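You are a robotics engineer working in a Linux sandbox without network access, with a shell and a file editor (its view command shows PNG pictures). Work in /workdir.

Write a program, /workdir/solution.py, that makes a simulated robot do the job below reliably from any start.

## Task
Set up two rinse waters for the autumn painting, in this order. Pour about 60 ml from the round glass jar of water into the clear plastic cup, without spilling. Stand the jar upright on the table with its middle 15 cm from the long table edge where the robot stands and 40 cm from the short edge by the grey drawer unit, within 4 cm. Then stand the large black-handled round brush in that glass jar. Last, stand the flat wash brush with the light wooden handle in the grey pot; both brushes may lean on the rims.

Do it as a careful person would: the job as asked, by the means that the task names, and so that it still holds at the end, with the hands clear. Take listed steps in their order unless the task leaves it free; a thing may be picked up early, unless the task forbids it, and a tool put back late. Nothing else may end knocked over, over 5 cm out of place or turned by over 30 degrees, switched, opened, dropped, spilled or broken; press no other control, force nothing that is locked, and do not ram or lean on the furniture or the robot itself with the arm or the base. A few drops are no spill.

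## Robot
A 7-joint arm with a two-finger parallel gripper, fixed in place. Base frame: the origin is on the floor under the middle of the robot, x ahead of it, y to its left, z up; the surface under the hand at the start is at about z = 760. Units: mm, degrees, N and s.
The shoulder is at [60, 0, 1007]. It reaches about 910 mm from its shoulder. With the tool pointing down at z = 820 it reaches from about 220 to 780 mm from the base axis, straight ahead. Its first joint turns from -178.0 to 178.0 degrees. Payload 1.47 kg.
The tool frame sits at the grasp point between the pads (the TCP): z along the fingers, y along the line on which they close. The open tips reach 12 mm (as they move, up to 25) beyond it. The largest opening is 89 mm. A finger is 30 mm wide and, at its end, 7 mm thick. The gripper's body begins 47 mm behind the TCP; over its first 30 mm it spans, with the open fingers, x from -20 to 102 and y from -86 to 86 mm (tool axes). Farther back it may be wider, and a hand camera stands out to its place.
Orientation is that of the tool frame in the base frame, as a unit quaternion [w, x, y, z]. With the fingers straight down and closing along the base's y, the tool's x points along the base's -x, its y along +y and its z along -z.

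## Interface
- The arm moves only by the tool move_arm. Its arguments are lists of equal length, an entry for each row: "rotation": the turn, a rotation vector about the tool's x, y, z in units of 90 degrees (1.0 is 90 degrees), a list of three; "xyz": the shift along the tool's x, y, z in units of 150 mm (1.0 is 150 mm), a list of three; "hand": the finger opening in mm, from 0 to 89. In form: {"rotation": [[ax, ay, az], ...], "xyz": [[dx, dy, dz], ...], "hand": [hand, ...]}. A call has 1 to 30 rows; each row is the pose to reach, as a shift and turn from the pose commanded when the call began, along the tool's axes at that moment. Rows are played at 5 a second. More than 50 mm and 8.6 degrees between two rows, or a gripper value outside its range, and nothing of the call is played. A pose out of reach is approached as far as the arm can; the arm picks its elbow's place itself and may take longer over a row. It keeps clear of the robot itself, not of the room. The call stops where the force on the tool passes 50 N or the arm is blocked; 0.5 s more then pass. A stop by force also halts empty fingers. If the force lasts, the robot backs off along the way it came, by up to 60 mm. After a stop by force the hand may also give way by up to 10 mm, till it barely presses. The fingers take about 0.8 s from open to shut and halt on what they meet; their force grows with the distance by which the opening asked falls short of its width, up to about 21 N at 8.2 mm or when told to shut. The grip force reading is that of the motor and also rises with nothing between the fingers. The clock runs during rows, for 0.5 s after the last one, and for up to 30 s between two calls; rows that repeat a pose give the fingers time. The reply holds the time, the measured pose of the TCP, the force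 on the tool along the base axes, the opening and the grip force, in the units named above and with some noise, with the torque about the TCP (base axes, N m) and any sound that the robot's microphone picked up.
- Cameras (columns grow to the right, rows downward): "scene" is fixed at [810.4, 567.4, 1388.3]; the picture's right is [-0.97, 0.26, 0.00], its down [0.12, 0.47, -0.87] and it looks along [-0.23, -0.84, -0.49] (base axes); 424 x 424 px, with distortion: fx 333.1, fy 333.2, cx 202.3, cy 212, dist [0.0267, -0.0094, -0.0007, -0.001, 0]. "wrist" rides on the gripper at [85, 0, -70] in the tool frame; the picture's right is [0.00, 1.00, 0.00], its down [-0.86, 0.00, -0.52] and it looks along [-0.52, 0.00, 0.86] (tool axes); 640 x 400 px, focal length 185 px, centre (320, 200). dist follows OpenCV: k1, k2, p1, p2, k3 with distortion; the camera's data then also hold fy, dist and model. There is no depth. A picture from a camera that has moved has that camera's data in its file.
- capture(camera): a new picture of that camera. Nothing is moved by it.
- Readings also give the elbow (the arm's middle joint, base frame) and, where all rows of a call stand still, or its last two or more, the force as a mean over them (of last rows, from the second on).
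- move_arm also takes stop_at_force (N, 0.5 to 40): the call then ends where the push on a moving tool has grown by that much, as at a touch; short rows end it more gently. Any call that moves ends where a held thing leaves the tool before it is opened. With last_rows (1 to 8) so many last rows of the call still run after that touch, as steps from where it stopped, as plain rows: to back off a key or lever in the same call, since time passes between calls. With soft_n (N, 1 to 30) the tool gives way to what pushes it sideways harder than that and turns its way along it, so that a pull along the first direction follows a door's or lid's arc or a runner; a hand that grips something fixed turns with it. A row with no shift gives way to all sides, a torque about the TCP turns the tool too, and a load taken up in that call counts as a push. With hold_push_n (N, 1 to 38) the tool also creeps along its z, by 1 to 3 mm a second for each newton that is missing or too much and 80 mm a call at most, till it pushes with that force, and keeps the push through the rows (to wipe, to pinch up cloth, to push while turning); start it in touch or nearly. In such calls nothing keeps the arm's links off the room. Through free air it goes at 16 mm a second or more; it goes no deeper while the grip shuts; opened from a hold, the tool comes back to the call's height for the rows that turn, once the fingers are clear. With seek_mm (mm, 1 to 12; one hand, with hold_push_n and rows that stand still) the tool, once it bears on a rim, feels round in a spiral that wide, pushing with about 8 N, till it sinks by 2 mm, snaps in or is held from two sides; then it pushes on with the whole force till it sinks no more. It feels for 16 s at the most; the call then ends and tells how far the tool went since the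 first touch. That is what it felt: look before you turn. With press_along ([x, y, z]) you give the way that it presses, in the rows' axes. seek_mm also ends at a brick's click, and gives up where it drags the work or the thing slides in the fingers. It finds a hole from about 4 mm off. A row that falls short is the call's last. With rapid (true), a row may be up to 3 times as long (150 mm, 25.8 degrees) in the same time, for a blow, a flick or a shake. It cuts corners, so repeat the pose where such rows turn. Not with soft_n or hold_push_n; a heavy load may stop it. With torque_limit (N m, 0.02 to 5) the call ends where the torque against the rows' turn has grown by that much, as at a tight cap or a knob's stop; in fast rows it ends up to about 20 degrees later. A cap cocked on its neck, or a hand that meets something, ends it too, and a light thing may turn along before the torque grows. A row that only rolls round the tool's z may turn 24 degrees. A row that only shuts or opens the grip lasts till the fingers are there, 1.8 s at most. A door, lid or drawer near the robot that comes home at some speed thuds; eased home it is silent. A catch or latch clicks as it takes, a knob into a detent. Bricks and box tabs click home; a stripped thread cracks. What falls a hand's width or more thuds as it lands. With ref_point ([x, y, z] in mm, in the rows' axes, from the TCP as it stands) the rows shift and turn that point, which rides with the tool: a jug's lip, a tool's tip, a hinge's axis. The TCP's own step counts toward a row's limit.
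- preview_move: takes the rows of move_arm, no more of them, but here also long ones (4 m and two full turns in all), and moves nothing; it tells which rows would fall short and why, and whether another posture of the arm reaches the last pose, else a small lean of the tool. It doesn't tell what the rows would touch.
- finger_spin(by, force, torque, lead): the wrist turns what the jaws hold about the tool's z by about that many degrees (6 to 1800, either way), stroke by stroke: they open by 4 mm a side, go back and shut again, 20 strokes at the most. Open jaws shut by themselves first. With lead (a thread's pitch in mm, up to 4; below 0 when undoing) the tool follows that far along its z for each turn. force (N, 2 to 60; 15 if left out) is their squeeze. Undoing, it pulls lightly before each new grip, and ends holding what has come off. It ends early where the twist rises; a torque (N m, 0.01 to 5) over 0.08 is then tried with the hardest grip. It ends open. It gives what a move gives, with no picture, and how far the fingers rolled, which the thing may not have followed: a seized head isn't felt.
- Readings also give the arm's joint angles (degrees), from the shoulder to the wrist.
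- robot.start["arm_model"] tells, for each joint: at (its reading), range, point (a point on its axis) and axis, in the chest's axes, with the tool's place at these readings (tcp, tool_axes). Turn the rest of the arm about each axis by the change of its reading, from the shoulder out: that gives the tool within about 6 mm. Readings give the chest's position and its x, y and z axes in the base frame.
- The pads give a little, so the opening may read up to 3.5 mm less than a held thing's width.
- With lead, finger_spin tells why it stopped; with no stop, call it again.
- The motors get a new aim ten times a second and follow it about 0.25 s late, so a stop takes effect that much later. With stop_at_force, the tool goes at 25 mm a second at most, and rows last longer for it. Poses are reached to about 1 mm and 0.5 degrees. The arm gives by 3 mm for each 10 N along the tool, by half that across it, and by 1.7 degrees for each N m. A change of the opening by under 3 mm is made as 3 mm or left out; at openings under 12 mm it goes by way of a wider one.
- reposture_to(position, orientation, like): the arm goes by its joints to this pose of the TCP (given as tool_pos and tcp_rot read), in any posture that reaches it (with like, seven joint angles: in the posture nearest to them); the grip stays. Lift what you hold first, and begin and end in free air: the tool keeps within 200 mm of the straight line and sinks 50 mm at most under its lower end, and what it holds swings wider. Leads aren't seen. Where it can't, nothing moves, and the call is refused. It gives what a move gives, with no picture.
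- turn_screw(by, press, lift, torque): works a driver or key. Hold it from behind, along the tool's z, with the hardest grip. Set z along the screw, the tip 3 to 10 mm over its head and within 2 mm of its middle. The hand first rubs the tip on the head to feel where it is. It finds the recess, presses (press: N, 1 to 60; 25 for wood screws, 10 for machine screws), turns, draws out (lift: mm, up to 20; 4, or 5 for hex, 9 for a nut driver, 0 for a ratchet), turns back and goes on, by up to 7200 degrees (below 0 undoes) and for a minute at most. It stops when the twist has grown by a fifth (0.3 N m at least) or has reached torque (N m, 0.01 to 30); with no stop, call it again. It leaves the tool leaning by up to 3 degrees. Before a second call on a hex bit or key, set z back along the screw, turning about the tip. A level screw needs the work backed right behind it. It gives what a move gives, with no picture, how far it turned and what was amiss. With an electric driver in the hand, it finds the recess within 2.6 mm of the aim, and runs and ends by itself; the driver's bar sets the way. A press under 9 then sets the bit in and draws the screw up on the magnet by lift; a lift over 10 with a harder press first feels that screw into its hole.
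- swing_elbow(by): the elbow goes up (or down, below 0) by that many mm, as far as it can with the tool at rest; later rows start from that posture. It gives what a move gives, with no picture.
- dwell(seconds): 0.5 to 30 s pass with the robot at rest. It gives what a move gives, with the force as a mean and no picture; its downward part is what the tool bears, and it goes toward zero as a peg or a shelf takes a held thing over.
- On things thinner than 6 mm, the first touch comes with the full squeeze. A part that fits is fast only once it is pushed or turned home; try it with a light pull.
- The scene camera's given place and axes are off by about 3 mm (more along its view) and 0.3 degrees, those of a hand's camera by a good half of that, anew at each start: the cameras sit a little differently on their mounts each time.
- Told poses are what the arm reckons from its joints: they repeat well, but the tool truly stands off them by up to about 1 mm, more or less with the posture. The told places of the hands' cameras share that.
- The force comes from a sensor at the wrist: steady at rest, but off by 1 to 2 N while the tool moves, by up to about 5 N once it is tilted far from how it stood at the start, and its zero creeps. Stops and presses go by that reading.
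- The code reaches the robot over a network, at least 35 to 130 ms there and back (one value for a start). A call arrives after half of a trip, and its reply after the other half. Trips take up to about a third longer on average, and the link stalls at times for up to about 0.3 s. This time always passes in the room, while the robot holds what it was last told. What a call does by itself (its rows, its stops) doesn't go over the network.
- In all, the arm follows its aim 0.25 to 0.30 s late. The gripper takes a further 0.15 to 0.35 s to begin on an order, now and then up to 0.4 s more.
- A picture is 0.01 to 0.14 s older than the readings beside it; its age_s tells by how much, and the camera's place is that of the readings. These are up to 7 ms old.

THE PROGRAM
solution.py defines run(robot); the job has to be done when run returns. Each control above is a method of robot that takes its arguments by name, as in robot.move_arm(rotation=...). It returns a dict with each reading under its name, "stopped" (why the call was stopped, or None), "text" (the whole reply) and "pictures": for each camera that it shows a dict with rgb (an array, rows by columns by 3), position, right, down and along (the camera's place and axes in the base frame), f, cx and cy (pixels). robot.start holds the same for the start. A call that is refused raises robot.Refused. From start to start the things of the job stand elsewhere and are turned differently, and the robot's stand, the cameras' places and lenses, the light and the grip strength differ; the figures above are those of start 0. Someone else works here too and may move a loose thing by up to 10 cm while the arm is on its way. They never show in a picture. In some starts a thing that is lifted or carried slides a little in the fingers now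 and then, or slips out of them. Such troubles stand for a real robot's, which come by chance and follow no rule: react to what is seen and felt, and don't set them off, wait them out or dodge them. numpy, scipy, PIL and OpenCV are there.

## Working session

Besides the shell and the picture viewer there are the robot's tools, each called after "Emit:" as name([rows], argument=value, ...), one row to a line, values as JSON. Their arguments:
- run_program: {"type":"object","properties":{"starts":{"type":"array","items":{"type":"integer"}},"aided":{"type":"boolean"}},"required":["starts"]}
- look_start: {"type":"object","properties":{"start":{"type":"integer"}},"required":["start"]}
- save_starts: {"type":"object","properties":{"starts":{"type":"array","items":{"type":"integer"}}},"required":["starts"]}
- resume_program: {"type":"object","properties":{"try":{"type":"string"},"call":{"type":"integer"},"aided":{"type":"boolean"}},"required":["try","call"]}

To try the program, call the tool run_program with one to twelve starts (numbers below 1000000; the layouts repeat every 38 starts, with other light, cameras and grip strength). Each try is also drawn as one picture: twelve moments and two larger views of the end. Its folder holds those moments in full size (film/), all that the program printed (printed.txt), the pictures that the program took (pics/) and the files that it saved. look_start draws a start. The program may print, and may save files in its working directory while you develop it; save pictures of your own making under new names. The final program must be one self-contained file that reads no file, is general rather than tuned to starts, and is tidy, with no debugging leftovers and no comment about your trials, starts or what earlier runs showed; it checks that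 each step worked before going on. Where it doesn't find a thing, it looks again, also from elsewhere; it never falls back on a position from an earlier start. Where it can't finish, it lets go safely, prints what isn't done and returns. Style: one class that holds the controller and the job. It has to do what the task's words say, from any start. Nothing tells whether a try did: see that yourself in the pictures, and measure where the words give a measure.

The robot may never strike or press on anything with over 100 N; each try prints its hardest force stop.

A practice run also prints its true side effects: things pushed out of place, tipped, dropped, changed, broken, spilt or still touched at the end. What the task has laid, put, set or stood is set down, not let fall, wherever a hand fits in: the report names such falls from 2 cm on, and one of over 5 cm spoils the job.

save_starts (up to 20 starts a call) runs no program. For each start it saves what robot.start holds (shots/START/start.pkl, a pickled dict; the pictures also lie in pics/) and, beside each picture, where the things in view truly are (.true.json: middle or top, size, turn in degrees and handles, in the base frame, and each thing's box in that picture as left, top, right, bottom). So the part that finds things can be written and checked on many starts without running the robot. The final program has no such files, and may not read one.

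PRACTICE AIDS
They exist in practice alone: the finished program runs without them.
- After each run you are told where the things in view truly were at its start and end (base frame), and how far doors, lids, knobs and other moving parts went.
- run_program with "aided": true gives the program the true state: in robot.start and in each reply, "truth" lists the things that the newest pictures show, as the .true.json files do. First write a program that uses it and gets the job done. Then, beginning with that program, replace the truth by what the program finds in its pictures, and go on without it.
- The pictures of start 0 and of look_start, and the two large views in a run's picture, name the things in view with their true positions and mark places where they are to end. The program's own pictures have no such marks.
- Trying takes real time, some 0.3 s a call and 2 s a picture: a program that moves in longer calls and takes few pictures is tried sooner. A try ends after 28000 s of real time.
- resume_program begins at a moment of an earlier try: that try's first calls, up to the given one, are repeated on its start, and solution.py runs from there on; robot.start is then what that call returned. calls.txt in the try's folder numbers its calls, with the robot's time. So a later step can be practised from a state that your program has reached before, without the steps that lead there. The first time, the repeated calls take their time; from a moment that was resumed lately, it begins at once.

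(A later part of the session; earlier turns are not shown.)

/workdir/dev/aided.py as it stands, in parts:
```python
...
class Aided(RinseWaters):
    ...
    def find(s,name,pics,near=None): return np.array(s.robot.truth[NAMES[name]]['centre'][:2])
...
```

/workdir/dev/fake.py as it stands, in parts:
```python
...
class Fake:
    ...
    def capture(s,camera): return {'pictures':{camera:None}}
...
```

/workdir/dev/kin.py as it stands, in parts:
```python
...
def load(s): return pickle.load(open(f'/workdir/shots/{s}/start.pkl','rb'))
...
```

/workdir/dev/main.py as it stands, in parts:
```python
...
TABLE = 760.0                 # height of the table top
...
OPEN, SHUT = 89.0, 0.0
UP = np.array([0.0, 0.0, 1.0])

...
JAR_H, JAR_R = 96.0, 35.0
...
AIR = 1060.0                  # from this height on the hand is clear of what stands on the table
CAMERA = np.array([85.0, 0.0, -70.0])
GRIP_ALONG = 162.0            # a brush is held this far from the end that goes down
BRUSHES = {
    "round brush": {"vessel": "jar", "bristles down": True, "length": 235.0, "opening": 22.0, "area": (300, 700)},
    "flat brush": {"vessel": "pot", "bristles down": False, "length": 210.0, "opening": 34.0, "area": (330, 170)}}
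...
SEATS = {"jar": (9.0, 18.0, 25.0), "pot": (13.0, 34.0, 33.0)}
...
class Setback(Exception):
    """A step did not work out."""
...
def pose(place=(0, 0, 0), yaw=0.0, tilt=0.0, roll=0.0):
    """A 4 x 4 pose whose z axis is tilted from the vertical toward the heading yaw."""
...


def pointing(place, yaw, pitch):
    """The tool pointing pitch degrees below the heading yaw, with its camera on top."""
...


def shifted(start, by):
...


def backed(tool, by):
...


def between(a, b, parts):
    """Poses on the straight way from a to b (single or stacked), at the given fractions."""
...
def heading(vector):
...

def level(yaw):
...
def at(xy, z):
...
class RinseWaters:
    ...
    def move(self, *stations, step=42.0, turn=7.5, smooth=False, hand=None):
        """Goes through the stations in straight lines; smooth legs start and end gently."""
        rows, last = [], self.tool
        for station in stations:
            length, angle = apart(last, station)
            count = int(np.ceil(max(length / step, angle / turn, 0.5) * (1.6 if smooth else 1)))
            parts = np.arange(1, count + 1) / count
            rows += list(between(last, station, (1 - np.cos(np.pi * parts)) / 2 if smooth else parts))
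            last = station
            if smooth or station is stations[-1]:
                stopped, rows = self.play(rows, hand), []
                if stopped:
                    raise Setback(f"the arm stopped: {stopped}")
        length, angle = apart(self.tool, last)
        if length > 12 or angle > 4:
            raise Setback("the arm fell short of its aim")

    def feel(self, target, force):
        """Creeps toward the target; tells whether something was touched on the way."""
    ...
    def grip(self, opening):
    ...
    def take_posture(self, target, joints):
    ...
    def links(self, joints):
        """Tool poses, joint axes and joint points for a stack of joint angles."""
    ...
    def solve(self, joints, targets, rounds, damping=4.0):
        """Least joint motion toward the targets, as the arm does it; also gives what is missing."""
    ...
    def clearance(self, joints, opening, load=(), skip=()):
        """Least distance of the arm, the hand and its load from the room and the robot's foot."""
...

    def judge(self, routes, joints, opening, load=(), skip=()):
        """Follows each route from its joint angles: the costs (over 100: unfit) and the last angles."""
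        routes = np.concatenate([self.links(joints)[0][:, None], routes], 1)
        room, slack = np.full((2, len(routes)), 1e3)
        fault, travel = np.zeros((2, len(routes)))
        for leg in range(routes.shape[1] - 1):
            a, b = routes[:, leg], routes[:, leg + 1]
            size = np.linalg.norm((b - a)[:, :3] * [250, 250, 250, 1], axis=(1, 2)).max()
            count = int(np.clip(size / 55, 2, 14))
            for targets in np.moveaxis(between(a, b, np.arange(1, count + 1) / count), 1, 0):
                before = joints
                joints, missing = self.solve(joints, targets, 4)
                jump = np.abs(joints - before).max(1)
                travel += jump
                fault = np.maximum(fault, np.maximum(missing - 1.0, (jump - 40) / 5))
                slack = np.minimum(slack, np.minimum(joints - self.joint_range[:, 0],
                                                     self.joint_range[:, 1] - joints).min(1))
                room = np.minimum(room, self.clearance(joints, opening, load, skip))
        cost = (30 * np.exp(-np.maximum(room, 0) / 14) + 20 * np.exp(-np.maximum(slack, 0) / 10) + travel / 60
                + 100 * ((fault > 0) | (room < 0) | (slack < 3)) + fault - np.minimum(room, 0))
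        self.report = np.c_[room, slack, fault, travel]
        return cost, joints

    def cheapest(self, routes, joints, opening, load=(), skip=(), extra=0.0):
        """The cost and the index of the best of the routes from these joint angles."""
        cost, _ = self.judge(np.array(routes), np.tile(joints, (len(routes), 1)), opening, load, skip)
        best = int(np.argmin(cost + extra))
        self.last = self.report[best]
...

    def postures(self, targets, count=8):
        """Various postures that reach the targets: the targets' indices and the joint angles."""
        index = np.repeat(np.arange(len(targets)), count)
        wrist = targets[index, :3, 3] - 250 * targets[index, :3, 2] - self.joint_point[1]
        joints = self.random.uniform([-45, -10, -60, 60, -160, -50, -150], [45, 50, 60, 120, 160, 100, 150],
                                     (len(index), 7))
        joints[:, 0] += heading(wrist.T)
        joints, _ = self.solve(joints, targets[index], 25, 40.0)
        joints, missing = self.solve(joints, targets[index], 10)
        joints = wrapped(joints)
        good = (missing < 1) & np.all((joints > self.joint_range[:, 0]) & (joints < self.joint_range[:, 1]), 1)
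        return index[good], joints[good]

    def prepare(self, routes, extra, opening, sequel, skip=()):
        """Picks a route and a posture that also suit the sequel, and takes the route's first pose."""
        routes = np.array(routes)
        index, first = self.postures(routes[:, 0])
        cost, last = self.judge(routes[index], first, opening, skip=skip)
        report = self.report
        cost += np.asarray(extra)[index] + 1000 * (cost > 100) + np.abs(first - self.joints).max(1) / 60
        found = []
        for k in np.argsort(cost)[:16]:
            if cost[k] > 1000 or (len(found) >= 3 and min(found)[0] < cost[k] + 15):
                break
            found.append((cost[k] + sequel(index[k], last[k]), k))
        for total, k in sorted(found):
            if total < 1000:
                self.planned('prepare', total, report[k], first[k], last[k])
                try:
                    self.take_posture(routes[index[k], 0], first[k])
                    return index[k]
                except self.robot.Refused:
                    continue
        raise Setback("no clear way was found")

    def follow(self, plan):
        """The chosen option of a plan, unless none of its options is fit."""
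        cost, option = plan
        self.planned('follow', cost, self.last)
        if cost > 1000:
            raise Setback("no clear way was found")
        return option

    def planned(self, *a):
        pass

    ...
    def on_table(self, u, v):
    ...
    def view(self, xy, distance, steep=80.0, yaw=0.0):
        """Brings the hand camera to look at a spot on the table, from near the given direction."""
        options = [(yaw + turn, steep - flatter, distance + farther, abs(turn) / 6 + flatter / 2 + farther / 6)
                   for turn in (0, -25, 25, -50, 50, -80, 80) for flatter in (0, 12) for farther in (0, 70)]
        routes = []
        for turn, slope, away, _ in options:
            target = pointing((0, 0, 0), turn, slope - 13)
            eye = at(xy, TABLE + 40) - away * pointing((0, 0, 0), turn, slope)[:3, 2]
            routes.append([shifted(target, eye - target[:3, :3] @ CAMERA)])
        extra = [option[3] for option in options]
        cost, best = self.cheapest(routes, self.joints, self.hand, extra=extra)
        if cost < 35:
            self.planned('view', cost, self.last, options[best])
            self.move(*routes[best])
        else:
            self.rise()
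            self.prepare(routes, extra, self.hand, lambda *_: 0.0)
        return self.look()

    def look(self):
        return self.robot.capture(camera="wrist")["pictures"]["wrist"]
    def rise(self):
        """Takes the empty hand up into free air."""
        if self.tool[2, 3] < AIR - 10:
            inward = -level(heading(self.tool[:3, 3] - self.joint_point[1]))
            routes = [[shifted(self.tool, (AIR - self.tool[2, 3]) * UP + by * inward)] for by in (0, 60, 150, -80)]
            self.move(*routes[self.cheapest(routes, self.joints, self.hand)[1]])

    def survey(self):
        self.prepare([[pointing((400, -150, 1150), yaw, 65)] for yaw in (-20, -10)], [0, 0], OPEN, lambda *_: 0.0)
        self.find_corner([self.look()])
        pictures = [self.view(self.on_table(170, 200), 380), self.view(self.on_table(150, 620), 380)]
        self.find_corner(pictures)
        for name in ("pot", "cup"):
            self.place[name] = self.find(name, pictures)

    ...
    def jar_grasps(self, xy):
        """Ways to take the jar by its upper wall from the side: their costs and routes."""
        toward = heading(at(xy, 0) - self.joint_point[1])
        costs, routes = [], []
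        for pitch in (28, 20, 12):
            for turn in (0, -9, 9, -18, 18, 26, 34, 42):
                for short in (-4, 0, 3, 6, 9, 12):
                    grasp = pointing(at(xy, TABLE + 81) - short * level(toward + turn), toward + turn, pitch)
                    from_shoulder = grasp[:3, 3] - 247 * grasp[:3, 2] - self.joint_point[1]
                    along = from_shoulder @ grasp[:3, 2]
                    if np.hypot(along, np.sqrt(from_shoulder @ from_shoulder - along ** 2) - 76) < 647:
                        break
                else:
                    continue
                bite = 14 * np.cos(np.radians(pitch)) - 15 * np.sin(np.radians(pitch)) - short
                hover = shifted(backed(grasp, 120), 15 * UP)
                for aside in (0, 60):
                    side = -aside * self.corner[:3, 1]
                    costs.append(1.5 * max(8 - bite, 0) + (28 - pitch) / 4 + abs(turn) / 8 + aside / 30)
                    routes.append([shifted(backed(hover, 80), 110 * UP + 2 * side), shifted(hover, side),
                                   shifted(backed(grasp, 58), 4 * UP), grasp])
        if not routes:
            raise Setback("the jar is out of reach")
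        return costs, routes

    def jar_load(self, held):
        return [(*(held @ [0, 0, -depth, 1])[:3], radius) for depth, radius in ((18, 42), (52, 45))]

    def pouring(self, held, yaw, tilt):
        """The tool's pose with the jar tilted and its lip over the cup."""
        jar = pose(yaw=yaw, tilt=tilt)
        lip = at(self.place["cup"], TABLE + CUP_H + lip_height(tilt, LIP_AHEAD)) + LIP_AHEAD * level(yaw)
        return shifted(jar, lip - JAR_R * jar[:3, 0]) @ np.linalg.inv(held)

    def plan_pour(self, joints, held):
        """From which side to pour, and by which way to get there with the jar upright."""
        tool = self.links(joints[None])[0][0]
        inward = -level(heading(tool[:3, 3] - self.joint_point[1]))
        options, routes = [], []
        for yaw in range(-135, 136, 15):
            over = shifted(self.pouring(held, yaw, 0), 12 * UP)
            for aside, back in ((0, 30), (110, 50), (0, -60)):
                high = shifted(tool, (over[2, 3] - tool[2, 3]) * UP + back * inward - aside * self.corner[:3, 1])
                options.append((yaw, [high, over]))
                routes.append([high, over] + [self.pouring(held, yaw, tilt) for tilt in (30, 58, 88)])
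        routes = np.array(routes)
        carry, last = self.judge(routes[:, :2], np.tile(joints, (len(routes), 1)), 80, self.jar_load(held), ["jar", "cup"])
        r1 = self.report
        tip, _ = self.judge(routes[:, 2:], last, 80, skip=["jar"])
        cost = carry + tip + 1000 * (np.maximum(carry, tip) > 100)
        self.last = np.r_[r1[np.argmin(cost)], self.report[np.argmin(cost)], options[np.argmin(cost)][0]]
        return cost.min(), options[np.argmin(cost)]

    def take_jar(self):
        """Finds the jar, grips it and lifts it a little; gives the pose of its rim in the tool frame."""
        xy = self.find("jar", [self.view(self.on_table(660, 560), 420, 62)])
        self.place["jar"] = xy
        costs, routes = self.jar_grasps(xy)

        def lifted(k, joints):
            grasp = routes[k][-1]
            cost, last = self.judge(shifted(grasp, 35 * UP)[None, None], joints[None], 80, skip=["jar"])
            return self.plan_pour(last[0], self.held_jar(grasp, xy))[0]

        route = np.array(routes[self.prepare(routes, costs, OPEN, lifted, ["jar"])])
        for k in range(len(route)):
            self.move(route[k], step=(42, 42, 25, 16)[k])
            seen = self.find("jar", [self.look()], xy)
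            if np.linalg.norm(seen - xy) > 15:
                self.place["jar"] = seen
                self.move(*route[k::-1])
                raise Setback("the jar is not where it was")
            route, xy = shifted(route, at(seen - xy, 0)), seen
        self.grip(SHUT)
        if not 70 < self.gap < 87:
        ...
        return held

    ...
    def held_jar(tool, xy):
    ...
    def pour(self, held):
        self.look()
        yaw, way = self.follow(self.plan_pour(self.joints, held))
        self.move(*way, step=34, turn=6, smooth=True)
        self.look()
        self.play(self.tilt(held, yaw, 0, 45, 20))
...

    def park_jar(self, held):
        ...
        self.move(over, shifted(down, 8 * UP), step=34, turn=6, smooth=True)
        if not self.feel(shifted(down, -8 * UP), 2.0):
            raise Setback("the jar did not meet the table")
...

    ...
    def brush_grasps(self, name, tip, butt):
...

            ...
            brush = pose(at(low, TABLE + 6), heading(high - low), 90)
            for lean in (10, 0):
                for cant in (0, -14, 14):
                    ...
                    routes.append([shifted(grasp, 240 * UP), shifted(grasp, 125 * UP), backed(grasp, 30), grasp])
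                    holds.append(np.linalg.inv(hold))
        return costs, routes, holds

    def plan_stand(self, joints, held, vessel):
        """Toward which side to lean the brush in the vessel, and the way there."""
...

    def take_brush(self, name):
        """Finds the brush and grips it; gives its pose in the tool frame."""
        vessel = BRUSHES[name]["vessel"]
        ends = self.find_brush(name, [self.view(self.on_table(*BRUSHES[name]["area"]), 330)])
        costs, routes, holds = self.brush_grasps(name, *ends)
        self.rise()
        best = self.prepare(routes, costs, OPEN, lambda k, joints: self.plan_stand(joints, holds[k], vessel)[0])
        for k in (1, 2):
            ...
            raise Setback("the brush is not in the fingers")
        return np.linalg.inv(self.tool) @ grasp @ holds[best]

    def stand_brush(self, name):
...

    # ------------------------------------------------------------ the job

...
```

```bash
cd /workdir/dev; python3 - <<'E'
s=open('main.py').read()
old=s[s.index("    def prepare(self"):s.index("    def follow(self")]
new='''    def prepare(self, routes, extra, opening, sequel=lambda *_: 0.0, skip=(), load=()):
        """Picks a route and a posture that also suit the sequel, and goes to the route's first pose."""
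        routes, count = np.array(routes), len(routes)
        entry, first = self.judge(routes[:, :1], np.tile(self.joints, (count, 1)), self.hand, load)
        index, others = self.postures(routes[:, 0])
        swing = [self.clearance(self.joints + part * (others - self.joints), self.hand, load)
                 for part in np.linspace(0, 1, 13)]
        entry = np.r_[entry + 1000 * (entry > 100), 4 + np.abs(others - self.joints).max(1) / 40
                      + 40 * np.exp(-np.maximum(np.min(swing, 0) - 20, -90) / 25)]
        index, first = np.r_[np.arange(count), index], np.r_[first, others]
        cost, last = self.judge(routes[index], first, opening, load, skip)
        report = self.report
        cost += 1000 * (cost > 100) + np.asarray(extra)[index] + entry
        found = []
        for k in np.argsort(cost)[:24]:
            if cost[k] > 1000 or (found and min(found)[0] < cost[k] + (15 if len(found) >= 3 else 1)):
                break
            found.append((cost[k] + sequel(index[k], last[k]), k))
        for total, k in sorted(found):
            if total < 1000:
                self.planned('prepare', total, 'extra', float(np.asarray(extra)[index[k]]), 'entry', entry[k], k < count, report[k], last[k])
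                try:
                    if k < count:
                        self.move(routes[k, 0])
                    else:
                        self.take_posture(routes[index[k], 0], first[k])
                    return index[k]
                except self.robot.Refused:
                    continue
        raise Setback("no clear way was found")

'''
s=s.replace(old,new)
old=s[s.index("        extra = [option[3] for option in options]"):s.index("        return self.look()\n\n    def look")]
new='''        self.rise()
        self.prepare(routes, [option[3] for option in options], self.hand)
'''
s=s.replace(old,new)
s=s.replace("[0, 0], OPEN, lambda *_: 0.0)","[0, 0], OPEN)")
old=s[s.index("            for lean in (10, 0):"):s.index("                    holds.append(")]
new='''            for lean in (10, 0, 22, -12):
                for cant in (0, -14, 14, -26, 26):
                    sin, cos = abs(np.sin(np.radians(lean))), np.cos(np.radians(lean))
                    hold = pose((0, 0, GRIP_ALONG), cant, 90 + lean)
                    hold = backed(hold, (25 * cos + 15 * sin - 4.5) / cos + abs(cant) / 5)
                    grasp = brush @ hold
                    inward = -level(heading(grasp[:3, 3] - self.joint_point[1]))
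                    far = np.clip(np.linalg.norm(grasp[:2, 3]) - 600, 0, 140)
                    costs.append(penalty + abs(lean - 7) / 2 + cant ** 2 / 16)
                    routes.append([shifted(grasp, 270 * UP + far * inward),
                                   shifted(backed(grasp, 60), 65 * UP + far / 5 * inward), backed(grasp, 30), grasp])
'''
s=s.replace(old,new)
s=s.replace("bite = 14 *","bite = 14 *")
open('main.py','w').write(s)
E
cat > allfake.sh <<'E'
#!/bin/bash
export OMP_NUM_THREADS=1
python3 fake.py $(seq 0 2 37) > /tmp/fa.txt 2>&1 &
python3 fake.py $(seq 1 2 37) > /tmp/fb.txt 2>&1
wait
E
chmod +x allfake.sh; time ./allfake.sh; cat /tmp/fa.txt /tmp/fb.txt | awk '/^start/{s=$2} /FAILED|setback/{print s,$0} /prepare|follow/{if($4>30)print s,$0} /cpu/{c=c" "$2} END{print c}' | cut -c1-170
```

```text
0   [47 t=55] prepare 33.7 extra 1.5 entry 3.3 True [13.4 22.3  0.  30.5] [  51.8   82.4  -91.8  120.6   87.5   96.4 -150.6]
0   [73 t=79] prepare 43.3 extra 13.8 entry 6.6 False [14.2 46.4  0.  50.3] [-40.3  71.6 -23.7  41.3  29.8  54.   35.8]
0   [83 t=90] follow 1137.5 [18.5 19.9 19.2 97.9 25.  42.9  0.  36.6 15. ]
0 setback: no clear way was found
0   [88 t=96] prepare 38.0 extra 13.8 entry 1.4 True [14.2 46.8  0.  50.4] [-41.2  71.2 -21.1  41.5  27.   53.5  36.6]
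0   [98 t=105] follow 1146.3 [ 14.2  13.9  22.9 111.4  25.   47.6   0.   28.8  15. ]
0 setback: no clear way was found
0   [103 t=110] prepare 41.5 extra 19.8 entry 1.6 True [13.8 56.6  0.  47.3] [-35.3  61.4 -19.2  64.1  14.   32.   45.3]
2   [73 t=84] prepare 34.2 extra 13.8 entry 1.5 True [16.6 56.6  0.  45.3] [-57.2  61.4  25.8  62.2 -22.   44.7  43.7]
4   [73 t=80] prepare 38.0 extra 13.8 entry 2.1 True [14.2 63.6  0.  44.7] [-30.8  49.8 -16.9  80.6  22.5  35.3  38.6]
6   [74 t=85] prepare 46.6 extra 13.8 entry 2.3 True [16.9 41.8  0.  29.1] [-87.2  76.2  82.9 109.2 -95.5  72.5 125.3]
8   [73 t=86] prepare 37.4 extra 13.8 entry 1.9 True [14.2 46.9  0.  40.8] [ -0.4  32.7 -28.  114.6  27.   21.3  48.9]
10   [8 t=12] prepare 41.0 extra 17.5 entry 6.8 False [41.2 32.6  0.  88.2] [  2.2  85.4  -5.   31.8  17.5   0.9 -12. ]
10   [73 t=86] prepare 37.8 extra 13.8 entry 1.9 True [14.2 58.9  0.  47.1] [-13.1  59.1 -44.9  77.9  54.   45.7  23.8]
12   [73 t=80] prepare 36.4 extra 13.8 entry 1.8 True [14.2 59.1  0.  45.1] [-60.7  58.9  23.2  66.  -24.8  42.3  60.3]
16   [74 t=87] prepare 64.3 extra 15.8 entry 1.6 True [ 2.  47.8  0.  37.4] [ 104.   -68.2 -121.1   72.   -50.1   57.8 -121.3]
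18   [74 t=89] prepare 71.1 extra 43.8 entry 7.1 False [15.  49.7  0.  35.1] [ -84.6   66.5   60.2   85.3  -36.7   45.8 -124.7]
20   [73 t=83] prepare 35.0 extra 13.8 entry 1.7 True [17.9 45.5  0.  32. ] [-91.9  72.5  74.7  96.1 -81.2  57.9  80.9]
22   [74 t=82] prepare 59.4 extra 21.8 entry 1.4 True [25.8 39.5  0.  47.3] [ -65.1   78.5   49.    37.5  -47.8   58.3 -135.1]
22   [84 t=92] follow 1137.1 [  29.1   47.6    0.    98.4   -0.9   48.7    0.    23.8 -150. ]
22 setback: no clear way was found
22   [89 t=99] prepare 59.4 extra 21.8 entry 1.4 True [25.8 39.4  0.  47.1] [ -65.2   78.6   49.5   37.4  -48.3   58.4 -135. ]
22   [99 t=109] follow 1137.1 [  29.1   47.7    0.    98.4   -0.9   48.5    0.    23.8 -150. ]
22 setback: no clear way was found
22   [104 t=115] prepare 59.4 extra 21.8 entry 1.4 True [25.8 39.3  0.  47. ] [ -65.3   78.7   49.9   37.4  -48.8   58.5 -134.9]
22   [114 t=125] follow 1137.1 [  29.1   47.9    0.    98.4   -0.9   48.2    0.    23.8 -150. ]
22 setback: no clear way was found
22   [119 t=132] prepare 59.4 extra 21.8 entry 1.4 True [25.8 39.2  0.  46.9] [ -65.3   78.8   50.4   37.3  -49.2   58.7 -134.8]
22   [129 t=142] follow 1137.1 [  29.1   48.     0.    98.5   -0.9   48.     0.    23.7 -150. ]
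22 setback: no clear way was found
22 FAILED Setback('gave up')
24   [73 t=80] prepare 37.4 extra 13.8 entry 2.1 True [14.2 63.4  0.  47.5] [-19.3  54.6 -34.1  79.   42.3  40.7  28.6]
26   [74 t=78] prepare 36.9 extra 13.8 entry 2.0 True [14.2 58.7  0.  45.5] [ -8.5  59.3 -43.1  76.4  49.8  44.6  32.5]
28   [73 t=81] prepare 43.8 extra 13.8 entry 6.9 False [14.2 47.3  0.  39.4] [-49.9  31.1  21.2 113.9 -34.4  23.1  92.3]
30   [8 t=13] prepare 53.2 extra 24.2 entry 8.0 False [50.3 30.3  0.  97.5] [ -8.1  87.7  24.5  23.8  58.3  11.8 -88.5]
30   [48 t=61] prepare 30.4 extra 1.5 entry 8.1 False [13.4 31.7  0.  42.8] [  9.4  14.   -2.2 133.3  19.7  31.6 -91.5]
30   [74 t=86] prepare 37.6 extra 13.8 entry 2.2 True [14.2 56.2  0.  39.2] [-21.3  38.3 -16.7 101.2  19.2  25.6  46.1]
32   [47 t=55] prepare 34.6 extra 1.5 entry 7.8 False [13.4 34.8  0.  54.5] [  46.8   24.1  -53.6  130.1   44.7   43.8 -121.5]
32   [73 t=80] prepare 37.8 extra 13.8 entry 1.9 True [14.2 58.2  0.  46.3] [-12.3  59.8 -46.3  77.8  55.5  46.4  23.3]
34   [37 t=43] follow 1122.1 [ 64.  -21.    0.  107.8]
34 FAILED Setback('no clear way was found')
36   [73 t=82] prepare 44.5 extra 13.8 entry 1.9 True [ 6.4 56.7  0.  45.5] [-33.8  61.3 -20.4  60.2  27.6  45.5  33. ]
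1   [47 t=56] prepare 30.4 extra 1.5 entry 8.7 False [13.4 31.5  0.  42.8] [  3.8  13.7  -3.1 133.5  19.9  32.9 -97.9]
3   [48 t=58] prepare 30.4 extra 1.5 entry 8.7 False [13.4 31.5  0.  42.8] [  3.7  13.7  -3.1 133.5  19.8  32.9 -98. ]
3   [74 t=83] prepare 36.9 extra 13.8 entry 2.2 True [14.2 59.   0.  42.5] [-25.9  43.6 -16.9  92.   21.4  30.   41.5]
5   [74 t=85] prepare 37.6 extra 13.8 entry 1.8 True [14.2 62.8  0.  47.8] [-68.9  55.2  35.7  79.1 -41.4  40.4  73.8]
7   [36 t=41] follow 36.6 [  0.5  12.1   0.  101.8]
7   [73 t=82] prepare 54.7 extra 3.5 entry 2.6 True [ 3.9 30.3  0.  46. ] [ -20.7   70.8  -40.7   44.3   39.6   74.7 -141.8]
7   [83 t=91] follow 1204.1 [ 30.4 -14.6  39.6 208.6   4.3   3.    0.   44.8 120. ]
7 setback: no clear way was found
7   [88 t=98] prepare 54.8 extra 3.5 entry 2.7 True [ 3.9 29.7  0.  45.6] [ -20.3   71.2  -42.2   44.1   41.1   75.1 -142.2]
7   [98 t=107] follow 1268.1 [  29.4  -33.5    0.    82.3    4.3  -34.2    0.    58.5 -180. ]
7 setback: no clear way was found
7   [103 t=114] prepare 58.7 extra 3.5 entry 6.6 False [ 3.9 50.3  0.  47.9] [ -43.1   65.9   16.4   45.8  -16.    69.9 -123.6]
7   [113 t=124] follow 1282.3 [ 29.5 -36.3   0.   89.5  -6.2 -37.    0.   60.3 165. ]
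7 setback: no clear way was found
7   [118 t=131] prepare 53.4 extra 3.5 entry 1.3 True [ 3.9 50.5  0.  47.9] [ -43.4   66.    17.1   45.8  -16.6   70.  -123.4]
7   [128 t=140] follow 1280.0 [ 27.1 -20.8  10.6 119.7   4.3 -16.3   0.   60.6 150. ]
7 setback: no clear way was found
7 FAILED Setback('gave up')
9   [47 t=56] prepare 30.4 extra 1.5 entry 3.3 True [13.4 22.4  0.  30.5] [  51.8   82.3  -91.7  120.6   87.4   96.3 -150.6]
9   [73 t=80] prepare 40.0 extra 13.8 entry 1.6 True [14.2 27.7  0.  40.4] [-29.2  90.3 -90.8  37.6  98.7  75.   27.4]
9 setback: the arm fell short of its aim
9   [89 t=96] prepare 46.0 extra 19.8 entry 1.9 True [13.8 16.9  0.  33.3] [ -14.   101.1 -104.6   59.7  110.8   71.1   25. ]
11   [74 t=89] prepare 48.9 extra 15.8 entry 1.7 True [13.8 28.5  0.  37.4] [ -69.2   89.5   90.    38.9  -82.3   78.5 -122. ]
11   [84 t=99] follow 1261.8 [  34.3  -38.7    0.    82.5    7.6  -46.6    0.    24.  -165. ]
11 setback: no clear way was found
11   [89 t=105] prepare 48.9 extra 15.8 entry 1.7 True [13.8 28.6  0.  37.4] [ -69.2   89.4   89.8   38.9  -82.1   78.4 -122. ]
11   [99 t=115] follow 1261.8 [  34.3  -38.7    0.    82.5    7.6  -46.7    0.    23.9 -165. ]
11 setback: no clear way was found
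11   [104 t=121] prepare 48.9 extra 15.8 entry 1.7 True [13.8 28.6  0.  37.4] [ -69.2   89.4   89.6   38.9  -81.9   78.3 -122.1]
11   [114 t=131] follow 1261.8 [  34.3  -38.8    0.    82.6    7.6  -46.7    0.    23.9 -165. ]
11 setback: no clear way was found
11   [119 t=137] prepare 48.9 extra 15.8 entry 1.7 True [13.8 28.7  0.  37.4] [ -69.2   89.3   89.5   38.9  -81.8   78.3 -122.1]
11   [129 t=147] follow 1261.8 [  34.3  -38.8    0.    82.6    7.6  -46.7    0.    23.9 -165. ]
11 setback: no clear way was found
11 FAILED Setback('gave up')
13   [36 t=40] follow 1123.0 [ 58.  -25.4   0.  152. ]
13 FAILED Setback('no clear way was found')
15   [73 t=80] prepare 36.7 extra 13.8 entry 1.8 True [14.2 59.1  0.  45.1] [-60.7  58.9  23.2  65.9 -24.8  42.4  60.2]
17   [74 t=84] prepare 32.8 extra 1.5 entry 4.3 True [24.2 20.6  0.  28.1] [-104.8   94.2   97.    99.5  -83.    98.5  -94.3]
19   [73 t=84] prepare 46.5 extra 15.8 entry 1.2 True [15.9 50.4  0.  40.1] [ 102.1  -65.3 -124.6   75.   -52.5   53.1  -97.1]
21   [73 t=73] prepare 37.1 extra 13.8 entry 1.9 True [14.2 58.4  0.  46.7] [-12.6  59.6 -45.9  77.9  55.1  46.2  23.5]
23   [74 t=86] prepare 44.8 extra 13.8 entry 2.2 True [ 6.8 58.   0.  41.5] [-21.   42.1 -18.3  94.9  24.8  29.3  36.1]
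29   [47 t=55] prepare 33.2 extra 1.5 entry 6.6 False [13.4 33.1  0.  54.3] [-68.8  30.   61.5 131.9 -27.7  36.5 -69.8]
29   [73 t=82] prepare 43.4 extra 13.8 entry 1.7 True [ 7.7 60.6  0.  45.2] [-62.8  57.4  28.   70.8 -27.6  41.2  54.8]
31   [8 t=11] prepare 37.1 extra 0.0 entry 2.4 True [41.7 27.7  0.  62. ] [-13.9  54.    7.9  93.8   6.4 -29.9 -11.1]
31   [20 t=19] follow 1126.1 [ 63.9  16.8   0.  199.6  52.2   1.5   0.   50.7 135. ]
31 FAILED Setback('no clear way was found')
33   [47 t=55] prepare 30.2 extra 1.5 entry 3.2 True [13.4 32.5  0.  44. ] [  32.6   16.4  -31.9  132.5   32.3   36.2 -106.8]
33   [73 t=80] prepare 38.2 extra 13.8 entry 2.2 True [14.2 59.2  0.  46.2] [-14.8  47.4 -31.1  90.5  38.2  34.3  31.9]
35   [48 t=61] prepare 33.2 extra 7.5 entry 1.9 True [11.7 33.9  0.  52.9] [-124.   -21.8  138.5  129.4   59.9   40.2 -113.6]
35   [74 t=84] prepare 51.1 extra 13.8 entry 6.7 False [ 6.4 52.5  0.  38.8] [-50.   35.3  21.  107.3 -29.   24.5  78.8]
37   [73 t=81] prepare 36.2 extra 13.8 entry 1.8 True [14.2 50.7  0.  39.7] [-20.3  67.3 -48.4  63.4  57.5  52.9  24.1]
 12.3 8.7 6.9 14.1 7.3 6.9 6.8 9.3 7.7 6.7 7.2 17.4 6.2 7.0 7.8 11.0 7.6 5.0 6.5 9.6 8.0 6.9 25.0 9.0 15.0 3.4 7.0 7.1 7.9 8.2 7.8 7.1 7.3 9.9 8.8 8.2 6.5 6.4
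real	2m49.861s
user	5m29.399s
sys	0m1.188s
```

```bash
cd /workdir/dev; python3 - <<'E'
import kin,numpy as np
m=kin.load(0)['arm_model']; print(m['range']); print(np.round(m['point'])); print(np.round(m['axis'],2)); print(m['at'])
E
grep -A8 '^start 13$' /tmp/fb.txt | cut -c1-200; grep -A8 '^start 34$' /tmp/fa.txt | cut -c1-200;  grep -A8 '^start 31$' /tmp/fb.txt | cut -c1-200; grep -i "fold\|itself\|would fall" -r ../runs/*/printed.txt | head -5 | cut -c1-300
```

```text
[[-175.0, 175.0], [-116.0, 118.0], [-175.0, 175.0], [-3.0, 181.0], [-175.0, 175.0], [-95.0, 178.0], [-175.0, 175.0]]
[[  60.    0.    0.]
 [  60.    0.    0.]
 [  11.   31.  287.]
 [  49.   -4.  297.]
 [ 305. -238.  349.]
 [ 305. -238.  349.]
 [ 361. -289.  252.]]
[[ 0.    0.    1.  ]
 [ 0.53  0.85  0.  ]
 [-0.17  0.11  0.98]
 [ 0.67  0.74  0.03]
 [ 0.74 -0.67 -0.08]
 [ 0.67  0.74  0.  ]
 [ 0.    0.   -1.  ]]
[-32.26, -11.45, -10.12, 105.6, -1.91, 85.7, 137.98]
start 13
  [0 t=0] prepare 9.5 extra 0.0 entry 9.0 False [102.9  36.7   0.    0. ] [ 15.7 -45.8 -27.  128.3 -21.2  69.1   5.1]
  [2 t=4] prepare 1.5 extra 0.0 entry 1.5 True [172.   60.8   0.    0. ] [ 34.2 -49.8 -80.   93.9 -32.3  79.2 -47.2]
  [4 t=7] prepare 10.7 extra 8.3 entry 1.5 True [128.9  31.6   0.    0. ] [ 18.4 -67.7 -43.4 133.4 -20.4  91.9 -59.7]
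  [6 t=9] prepare 2.7 extra 0.0 entry 2.4 True [170.6  43.6   0.    0. ] [ 60.2  -9.2 -74.  121.4   5.6  21.5 -21.2]
  [8 t=11] prepare 19.8 extra 6.3 entry 1.4 True [41.1 22.4  0.  83.9] [  6.7  95.6 -68.2  24.6  44.2  16.1  31.1]
  [20 t=19] follow 6.8 [  74.5   24.8    0.   128.    56.3   25.9    0.    47.7 -135. ]
  [36 t=40] follow 1123.0 [ 58.  -25.4   0.  152. ]
FAILED Setback('no clear way was found')
start 34
  [0 t=0] prepare 16.0 extra 0.0 entry 12.6 False [137.3  17.6   0.    0. ] [ -93.6  -16.7   46.7   97.4 -152.5  -74.4  141.3]
  [2 t=4] prepare 12.6 extra 0.0 entry 6.6 True [48.5 13.8  0.   0. ] [ -79.9  -40.    11.8  134.4 -150.2  -78.2  105.3]
  [4 t=6] prepare 26.1 extra 4.2 entry 21.4 False [217.5  36.1   0.    0. ] [-20.1  35.5 119.8 110.6 -48.1 103.9 128.6]
  [6 t=10] prepare 1.5 extra 0.0 entry 1.5 True [210.2  58.2   0.    0. ] [-39.1  59.8 104.3 105.  -96.1  81.   72.6]
  [8 t=12] prepare 29.9 extra 2.2 entry 0.6 True [21.4 24.9  0.  69.4] [ -10.4   93.1   77.1   34.5 -137.9   38.5   69.1]
  [20 t=20] follow 18.1 [ 32.2  14.2   0.  163.5  51.2  13.    0.   75.7 -30. ]
  [37 t=43] follow 1122.1 [ 64.  -21.    0.  107.8]
FAILED Setback('no clear way was found')
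start 31
  [0 t=0] prepare 3.7 extra 0.0 entry 3.1 True [96.  36.4  0.   0. ] [ 14.5 -44.9 -24.3 128.6 -23.9  69.4  16.7]
  [2 t=5] prepare 1.7 extra 0.0 entry 1.5 True [135.6  50.3   0.    0. ] [ 19.3 -58.3 -62.3 114.7 -36.3  79.2 -35.4]
  [4 t=7] prepare 13.9 extra 8.3 entry 3.0 True [85.2 21.1  0.   0. ] [ 22.4 -75.6 -32.  143.9 -15.9  90.2 -44.2]
  [6 t=9] prepare 4.5 extra 0.0 entry 4.1 True [156.6  39.1   0.    0. ] [ 38.9  -8.  -43.1 125.9  -4.9  19.1  -1.9]
  [8 t=11] prepare 37.1 extra 0.0 entry 2.4 True [41.7 27.7  0.  62. ] [-13.9  54.    7.9  93.8   6.4 -29.9 -11.1]
  [20 t=19] follow 1126.1 [ 63.9  16.8   0.  199.6  52.2   1.5   0.   50.7 135. ]
FAILED Setback('no clear way was found')
   cpu 8.8 sim 19
../runs/003_start0/printed.txt:{'stopped': None, 'text': 'would fall short: row 1, 2 (row 1: the arm is stretched; short by 72.0 mm and 0.0 degrees; no clear posture reaches the last pose from here)', 'would fall short': 'row 1, 2 (row 1: the arm is stretched; short by 72.0 mm and 0.0 degrees; no cl
```

```bash
cd /workdir/dev; python3 - <<'E'
s=open('main.py').read()
old=s[s.index("    def judge(self"):s.index("    def postures(self")]
new='''    def judge(self, routes, joints, opening, load=(), skip=()):
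        """Follows each route from its joint angles: the costs (over UNFIT: unfit) and the last angles."""
        routes = np.array(routes)
        joints = np.broadcast_to(joints, (len(routes), 7))
        routes = np.concatenate([self.links(joints)[0][:, None], routes], 1)
        room, slack = np.full((2, len(routes)), 1e3)
        fault, travel = np.zeros((2, len(routes)))
        for leg, width in enumerate(np.broadcast_to(opening, routes.shape[1] - 1)):
            a, b = routes[:, leg], routes[:, leg + 1]
            size = np.linalg.norm((b - a)[:, :3] * [250, 250, 250, 1], axis=(1, 2)).max()
            count = int(np.clip(size / 55, 2, 14))
            for targets in np.moveaxis(between(a, b, np.arange(1, count + 1) / count), 1, 0):
                before = joints
                joints, missing = self.solve(joints, targets, 4)
                jump = np.abs(joints - before).max(1)
                travel += jump
                fault = np.maximum(fault, np.maximum(missing - 1.0, (jump - 40) / 5))
                slack = np.minimum(slack, np.minimum(joints - self.joint_range[:, 0],
                                                     self.joint_range[:, 1] - joints).min(1))
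                room = np.minimum(room, self.clearance(joints, width, load, skip))
        elbow = self.links(joints)[2][:, 3, 2] - self.joint_point[1, 2]
        cost = (30 * np.exp(-np.maximum(room, 0) / 14) + 30 * np.exp(-np.maximum(slack, 0) / 10) + travel / 60
                + (300 - elbow) / 60 + UNFIT * ((fault > 0) | (room < 0) | (slack < 3)) + fault - np.minimum(room, 0))
        self.report = np.c_[room, slack, fault, travel]
        return cost, joints

'''
s=s.replace(old,new)
s=s.replace("UP = np.array","UNFIT = 1000.0                # the cost of a route that can't be taken\nUP = np.array",1)
old=s[s.index("    def prepare(self"):s.index("    def planned(self")]
new='''    def prepare(self, routes, extra, opening, sequel=lambda *_: 0.0, skip=(), load=()):
        """Picks a route and a posture that also suit the sequel, and goes to the route's first pose."""
        routes, count = np.array(routes), len(routes)
        entry, first = self.judge(routes[:, :1], self.joints, self.hand, load)
        index, others = self.postures(routes[:, 0])
        swing = [self.clearance(self.joints + part * (others - self.joints), self.hand, load)
                 for part in np.linspace(0, 1, 13)]
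        entry = np.r_[entry, 6 + np.abs(others - self.joints).max(1) / 40
                      + 40 * np.exp(-np.maximum(np.min(swing, 0) - 20, -90) / 25)]
        index, first = np.r_[np.arange(count), index], np.r_[first, others]
        cost, last = self.judge(routes[index], first, opening, skip=skip)
        report = self.report
        cost += np.broadcast_to(extra, count)[index] + entry
        found = []
        for k in np.argsort(cost)[:12]:
            if cost[k] > UNFIT or (len(found) >= 3 and min(found)[0] < cost[k] + 30):
                break
            found.append((cost[k] + sequel(index[k], last[k]), k))
        for total, k in sorted(found):
            if total < UNFIT:
                self.planned('prepare', total, 'extra', float(np.broadcast_to(extra, count)[index[k]]), 'entry', entry[k], k < count, report[k], last[k])
                try:
                    if k < count:
                        self.move(routes[k, 0])
                    else:
                        self.take_posture(routes[index[k], 0], first[k])
                    return index[k]
                except self.robot.Refused:
                    continue
        raise Setback("no clear way was found")

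'''
s=s.replace(old,new)
s=s.replace("self.move(*routes[self.cheapest(routes, self.joints, self.hand)[1]])","self.move(*routes[np.argmin(self.judge(routes, self.joints, self.hand)[0])])")
old=s[s.index("    def jar_load(self"):s.index("    def pouring(self")]
s=s.replace(old,'')
old=s[s.index("    def plan_pour(self"):s.index("    def take_jar(self")]
new='''    def plan_carry(self, joints, held, tails):
        """Which tail to take, and a way to its first pose that keeps the jar upright; also the cost."""
        tails = np.array(tails)
        tool = self.links(joints[None])[0][0]
        load = [(*(held @ [0, 0, -depth, 1])[:3], radius) for depth, radius in ((18, 42), (52, 45))]
        up = max(CARRY - (tool @ held)[2, 3], 0) * UP
        inward = -level(heading(tool[:3, 3] - self.joint_point[1]))
        lifts = [shifted(tool, up + back * inward - aside * self.corner[:3, 1])
                 for aside, back in ((0, 30), (110, 50), (0, -60))]
        leads, best = [[lift, lift] for lift in lifts], (np.inf, None, None)
        for patience in (28, 35, 45, 60, 100, 200):
            lead_cost, joints_there = self.judge(leads, joints, 80, load, ["jar", "cup"])
            lead, tail = np.divmod(np.arange(len(leads) * len(tails)), len(tails))
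            carry_cost, joints_there = self.judge(tails[tail, :1], joints_there[lead], 80, load, ["jar", "cup"])
            r1 = self.report
            cost = lead_cost[lead] + carry_cost + self.judge(tails[tail, 1:], joints_there, OPEN, skip=["jar"])[0]
            k = np.argmin(cost)
            if cost[k] < best[0]:
                best = cost[k], tail[k], [*leads[lead[k]], tails[tail[k], 0]]
                self.last = (patience, tail[k], r1[k], self.report[k])
            if best[0] < patience:
                break
            spots = self.random.uniform([100, 250, -100], [500, 750, 100], (9, 3))
            leads = [[lifts[k % 3], pose(at(self.on_table(u, v), CARRY + 30), heading(self.on_table(u, v)) + turn)
                      @ np.linalg.inv(held)] for k, (u, v, turn) in enumerate(spots)]
        return best

    def carry(self, held, tails):
        """Carries the jar upright to the start of the tail that suits the arm best; gives its index."""
        cost, index, way = self.plan_carry(self.joints, held, tails)
        self.planned('carry', cost, *self.last)
        if cost > UNFIT:
            raise Setback("no clear way was found for the jar")
        self.move(*way, step=34, turn=6, smooth=True)
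        return index

    def pour_tails(self, held):
        return [[shifted(self.pouring(held, yaw, 0), 25 * UP)] + [self.pouring(held, yaw, tilt) for tilt in (30, 58, 88)]
                for yaw in SIDES]

'''
s=s.replace(old,new)
s=s.replace("CAMERA = np","CARRY = TABLE + 235.0         # the height of the jar's rim on its way\nSIDES = range(-150, 151, 15)  # headings from which the hand may come\nCAMERA = np",1)
s=s.replace('''            cost, last = self.judge(shifted(grasp, 35 * UP)[None, None], joints[None], 80, skip=["jar"])
            return self.plan_pour(last[0], self.held_jar(grasp, xy))[0]
''','''            held = self.held_jar(grasp, xy)
            last = self.judge([[shifted(grasp, 35 * UP)]], joints, 80, skip=["jar"])[1][0]
            return self.plan_carry(last, held, self.pour_tails(held))[0]
''')
s=s.replace('''        yaw, way = self.follow(self.plan_pour(self.joints, held))
        self.move(*way, step=34, turn=6, smooth=True)
''','''        yaw = SIDES[self.carry(held, self.pour_tails(held))]
''')
old=s[s.index("        routes = []\n        for yaw in range(-150, 151, 15):"):s.index("        if not self.feel(shifted(down, -8")]
new='''        tails = []
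        for yaw in SIDES:
            down = pose(at(goal, TABLE + JAR_H), yaw) @ np.linalg.inv(held)
            away = shifted(backed(down, 70), 25 * UP)
            tails.append([shifted(down, (CARRY - TABLE - JAR_H) * UP), down, away, shifted(away, 110 * UP)])
        _, down, away, clear = tails[self.carry(held, tails)]
        self.move(shifted(down, 8 * UP), step=34, turn=6, smooth=True)
'''
s=s.replace(old,new)
old=s[s.index("    def plan_stand(self"):s.index("    def take_brush(self")]
new='''    def stand_routes(self, held, vessel):
        """Ways to put the brush into the vessel, leaning toward various sides."""
        floor, foot, lean = SEATS[vessel]
        middle = at(self.place[vessel], TABLE + floor)
        rim = self.bulk[vessel][1]
        routes = []
        for yaw in range(-180, 180, 15):
            def brush(out, up, tilt):
                return pose(middle - out * level(yaw) + up * UP, yaw, tilt) @ np.linalg.inv(held)
            seated = brush(foot, 0, lean)
            axis = level(yaw) * np.sin(np.radians(lean)) + UP * np.cos(np.radians(lean))
            over = brush(-4, rim + 22 - middle[2], lean - 10)
            routes.append([shifted(over, 45 * UP), over, brush(foot / 2, 40, lean - 8),
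                           shifted(seated, 9 * axis), seated, shifted(backed(seated, 45), 15 * UP)])
        return routes

'''
s=s.replace(old,new)
s=s.replace('''        best = self.prepare(routes, costs, OPEN, lambda k, joints: self.plan_stand(joints, holds[k], vessel)[0])''','''        opening = BRUSHES[name]["opening"]
        best = self.prepare(routes, costs, [OPEN, OPEN, opening, opening])''')
s=s.replace('''        vessel = BRUSHES[name]["vessel"]
        ends = self''','''        ends = self''')
s=s.replace('''        return np.linalg.inv(self.tool) @ grasp @ holds[best]
''','''        held = np.linalg.inv(self.tool) @ grasp @ holds[best]
        self.look()
        self.move(*routes[best][2::-1], step=30)
        return held
''')
old=s[s.index("        self.look()\n        route = self.follow(self.plan_stand"):s.index("    # ------------------------------------------------------------ the job")]
new='''        self.look()
        routes = self.stand_routes(held, vessel)
        load = [(*(held @ [0, 0, along, 1])[:3], 7) for along in (0, 45, 90, 220)]
        route = routes[self.prepare(routes, 0, 30, load=load)]
        self.find(vessel, [self.look()], self.place[vessel])
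        self.robot.capture(camera="scene")
        self.move(*route[1:4], step=20, turn=4)
        self.look()
        touched = self.feel(between(route[3], route[4], [1.8])[0], 1.2)
        self.planned('seat', touched, (np.linalg.inv(route[4] @ held) @ self.tool @ held)[:3, 3])
        self.look()
        self.grip(32)
        self.move(route[5], step=15)
        self.look()
        self.rise()

'''
s=s.replace(old,new)
s=s.replace("self.prepare([[pointing((400, -150, 1150), yaw, 65)] for yaw in (-20, -10)], [0, 0], OPEN)","self.prepare([[pointing((400, -150, 1150), yaw, 65)] for yaw in (-20, -10)], 0, OPEN)")
s=s.replace("            count = int(np.ceil(max(length / step","            if length < 0.01 and angle < 0.01 and station is not stations[-1]:\n                continue\n            count = int(np.ceil(max(length / step")
open('main.py','w').write(s)
E
cat > summ.sh <<'E'
cat /tmp/fa.txt /tmp/fb.txt | awk -v L=$1 '/^start/{s=$2} /FAILED|setback|Error|File/{print s,$0} /prepare|carry/{if($4>L)print s,$0} /cpu/{c=c" "$2} END{print c}' | cut -c1-170
E
time ./allfake.sh; bash summ.sh 45
```

```text
6   [8 t=13] prepare 50.1 extra 0.0 entry 2.1 True [41.2 17.3  0.  69.1] [ 157.7  -83.2 -122.7   51.  -121.7   17.    65.7]
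10   [8 t=12] prepare 61.2 extra 19.5 entry 8.5 False [41.2 33.3  0.  93.2] [-1.  84.7  0.8 33.2 -3.2  0.1  2.3]
22 setback: no clear way was found
22 setback: no clear way was found
22 setback: no clear way was found
22 setback: no clear way was found
22 FAILED Setback('gave up')
30   [8 t=13] prepare 68.5 extra 22.0 entry 11.4 False [51.4 34.1  0.  86. ] [ -0.7  83.9  -4.1  34.5  17.6  -0.3 -12.9]
30   [36 t=46] carry 46.6 60 13 [124.2  12.1   0.  250.7] [47.  11.8  0.  44.4]
34   [8 t=12] prepare 52.9 extra 2.2 entry 3.3 True [21.4 24.9  0.  69.4] [ -10.4   93.1   77.1   34.5 -137.9   38.5   69.1]
7 setback: no clear way was found
7 setback: no clear way was found
7 setback: no clear way was found
7 setback: no clear way was found
7 FAILED Setback('gave up')
13   [76 t=95] prepare 63.5 extra 53.8 entry 0.8 True [26.3 54.9  0.  45.7] [-53.2  63.1 -22.8  57.5  30.6  47.3 -79.4]
19   [36 t=41] carry 1043.2 45 1 [112.9  37.7   0.   79.7] [53.8 33.4  0.  50.4]
19 FAILED Setback('no clear way was found for the jar')
31   [8 t=12] prepare 56.8 extra 0.0 entry 7.5 False [41.7 27.7  0.  61.9] [ -5.6  54.   -6.7  93.8  -5.3 -29.8   9.3]
31   [20 t=23] carry 52.9 28 8 [ 29.9   5.6   0.  179.8] [32.9  3.6  0.  91.6]
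 7.6 7.7 9.1 24.3 7.9 8.1 7.6 8.8 7.0 7.0 9.2 9.9 5.5 5.7 7.7 13.4 6.4 10.4 13.3 15.5 8.8 7.5 15.4 7.1 9.8 7.3 7.3 6.7 6.4 7.1 10.4 6.9 5.7 5.6 26.9 7.5 8.8 9.5
real	3m1.227s
user	5m54.054s
sys	0m2.090s
```

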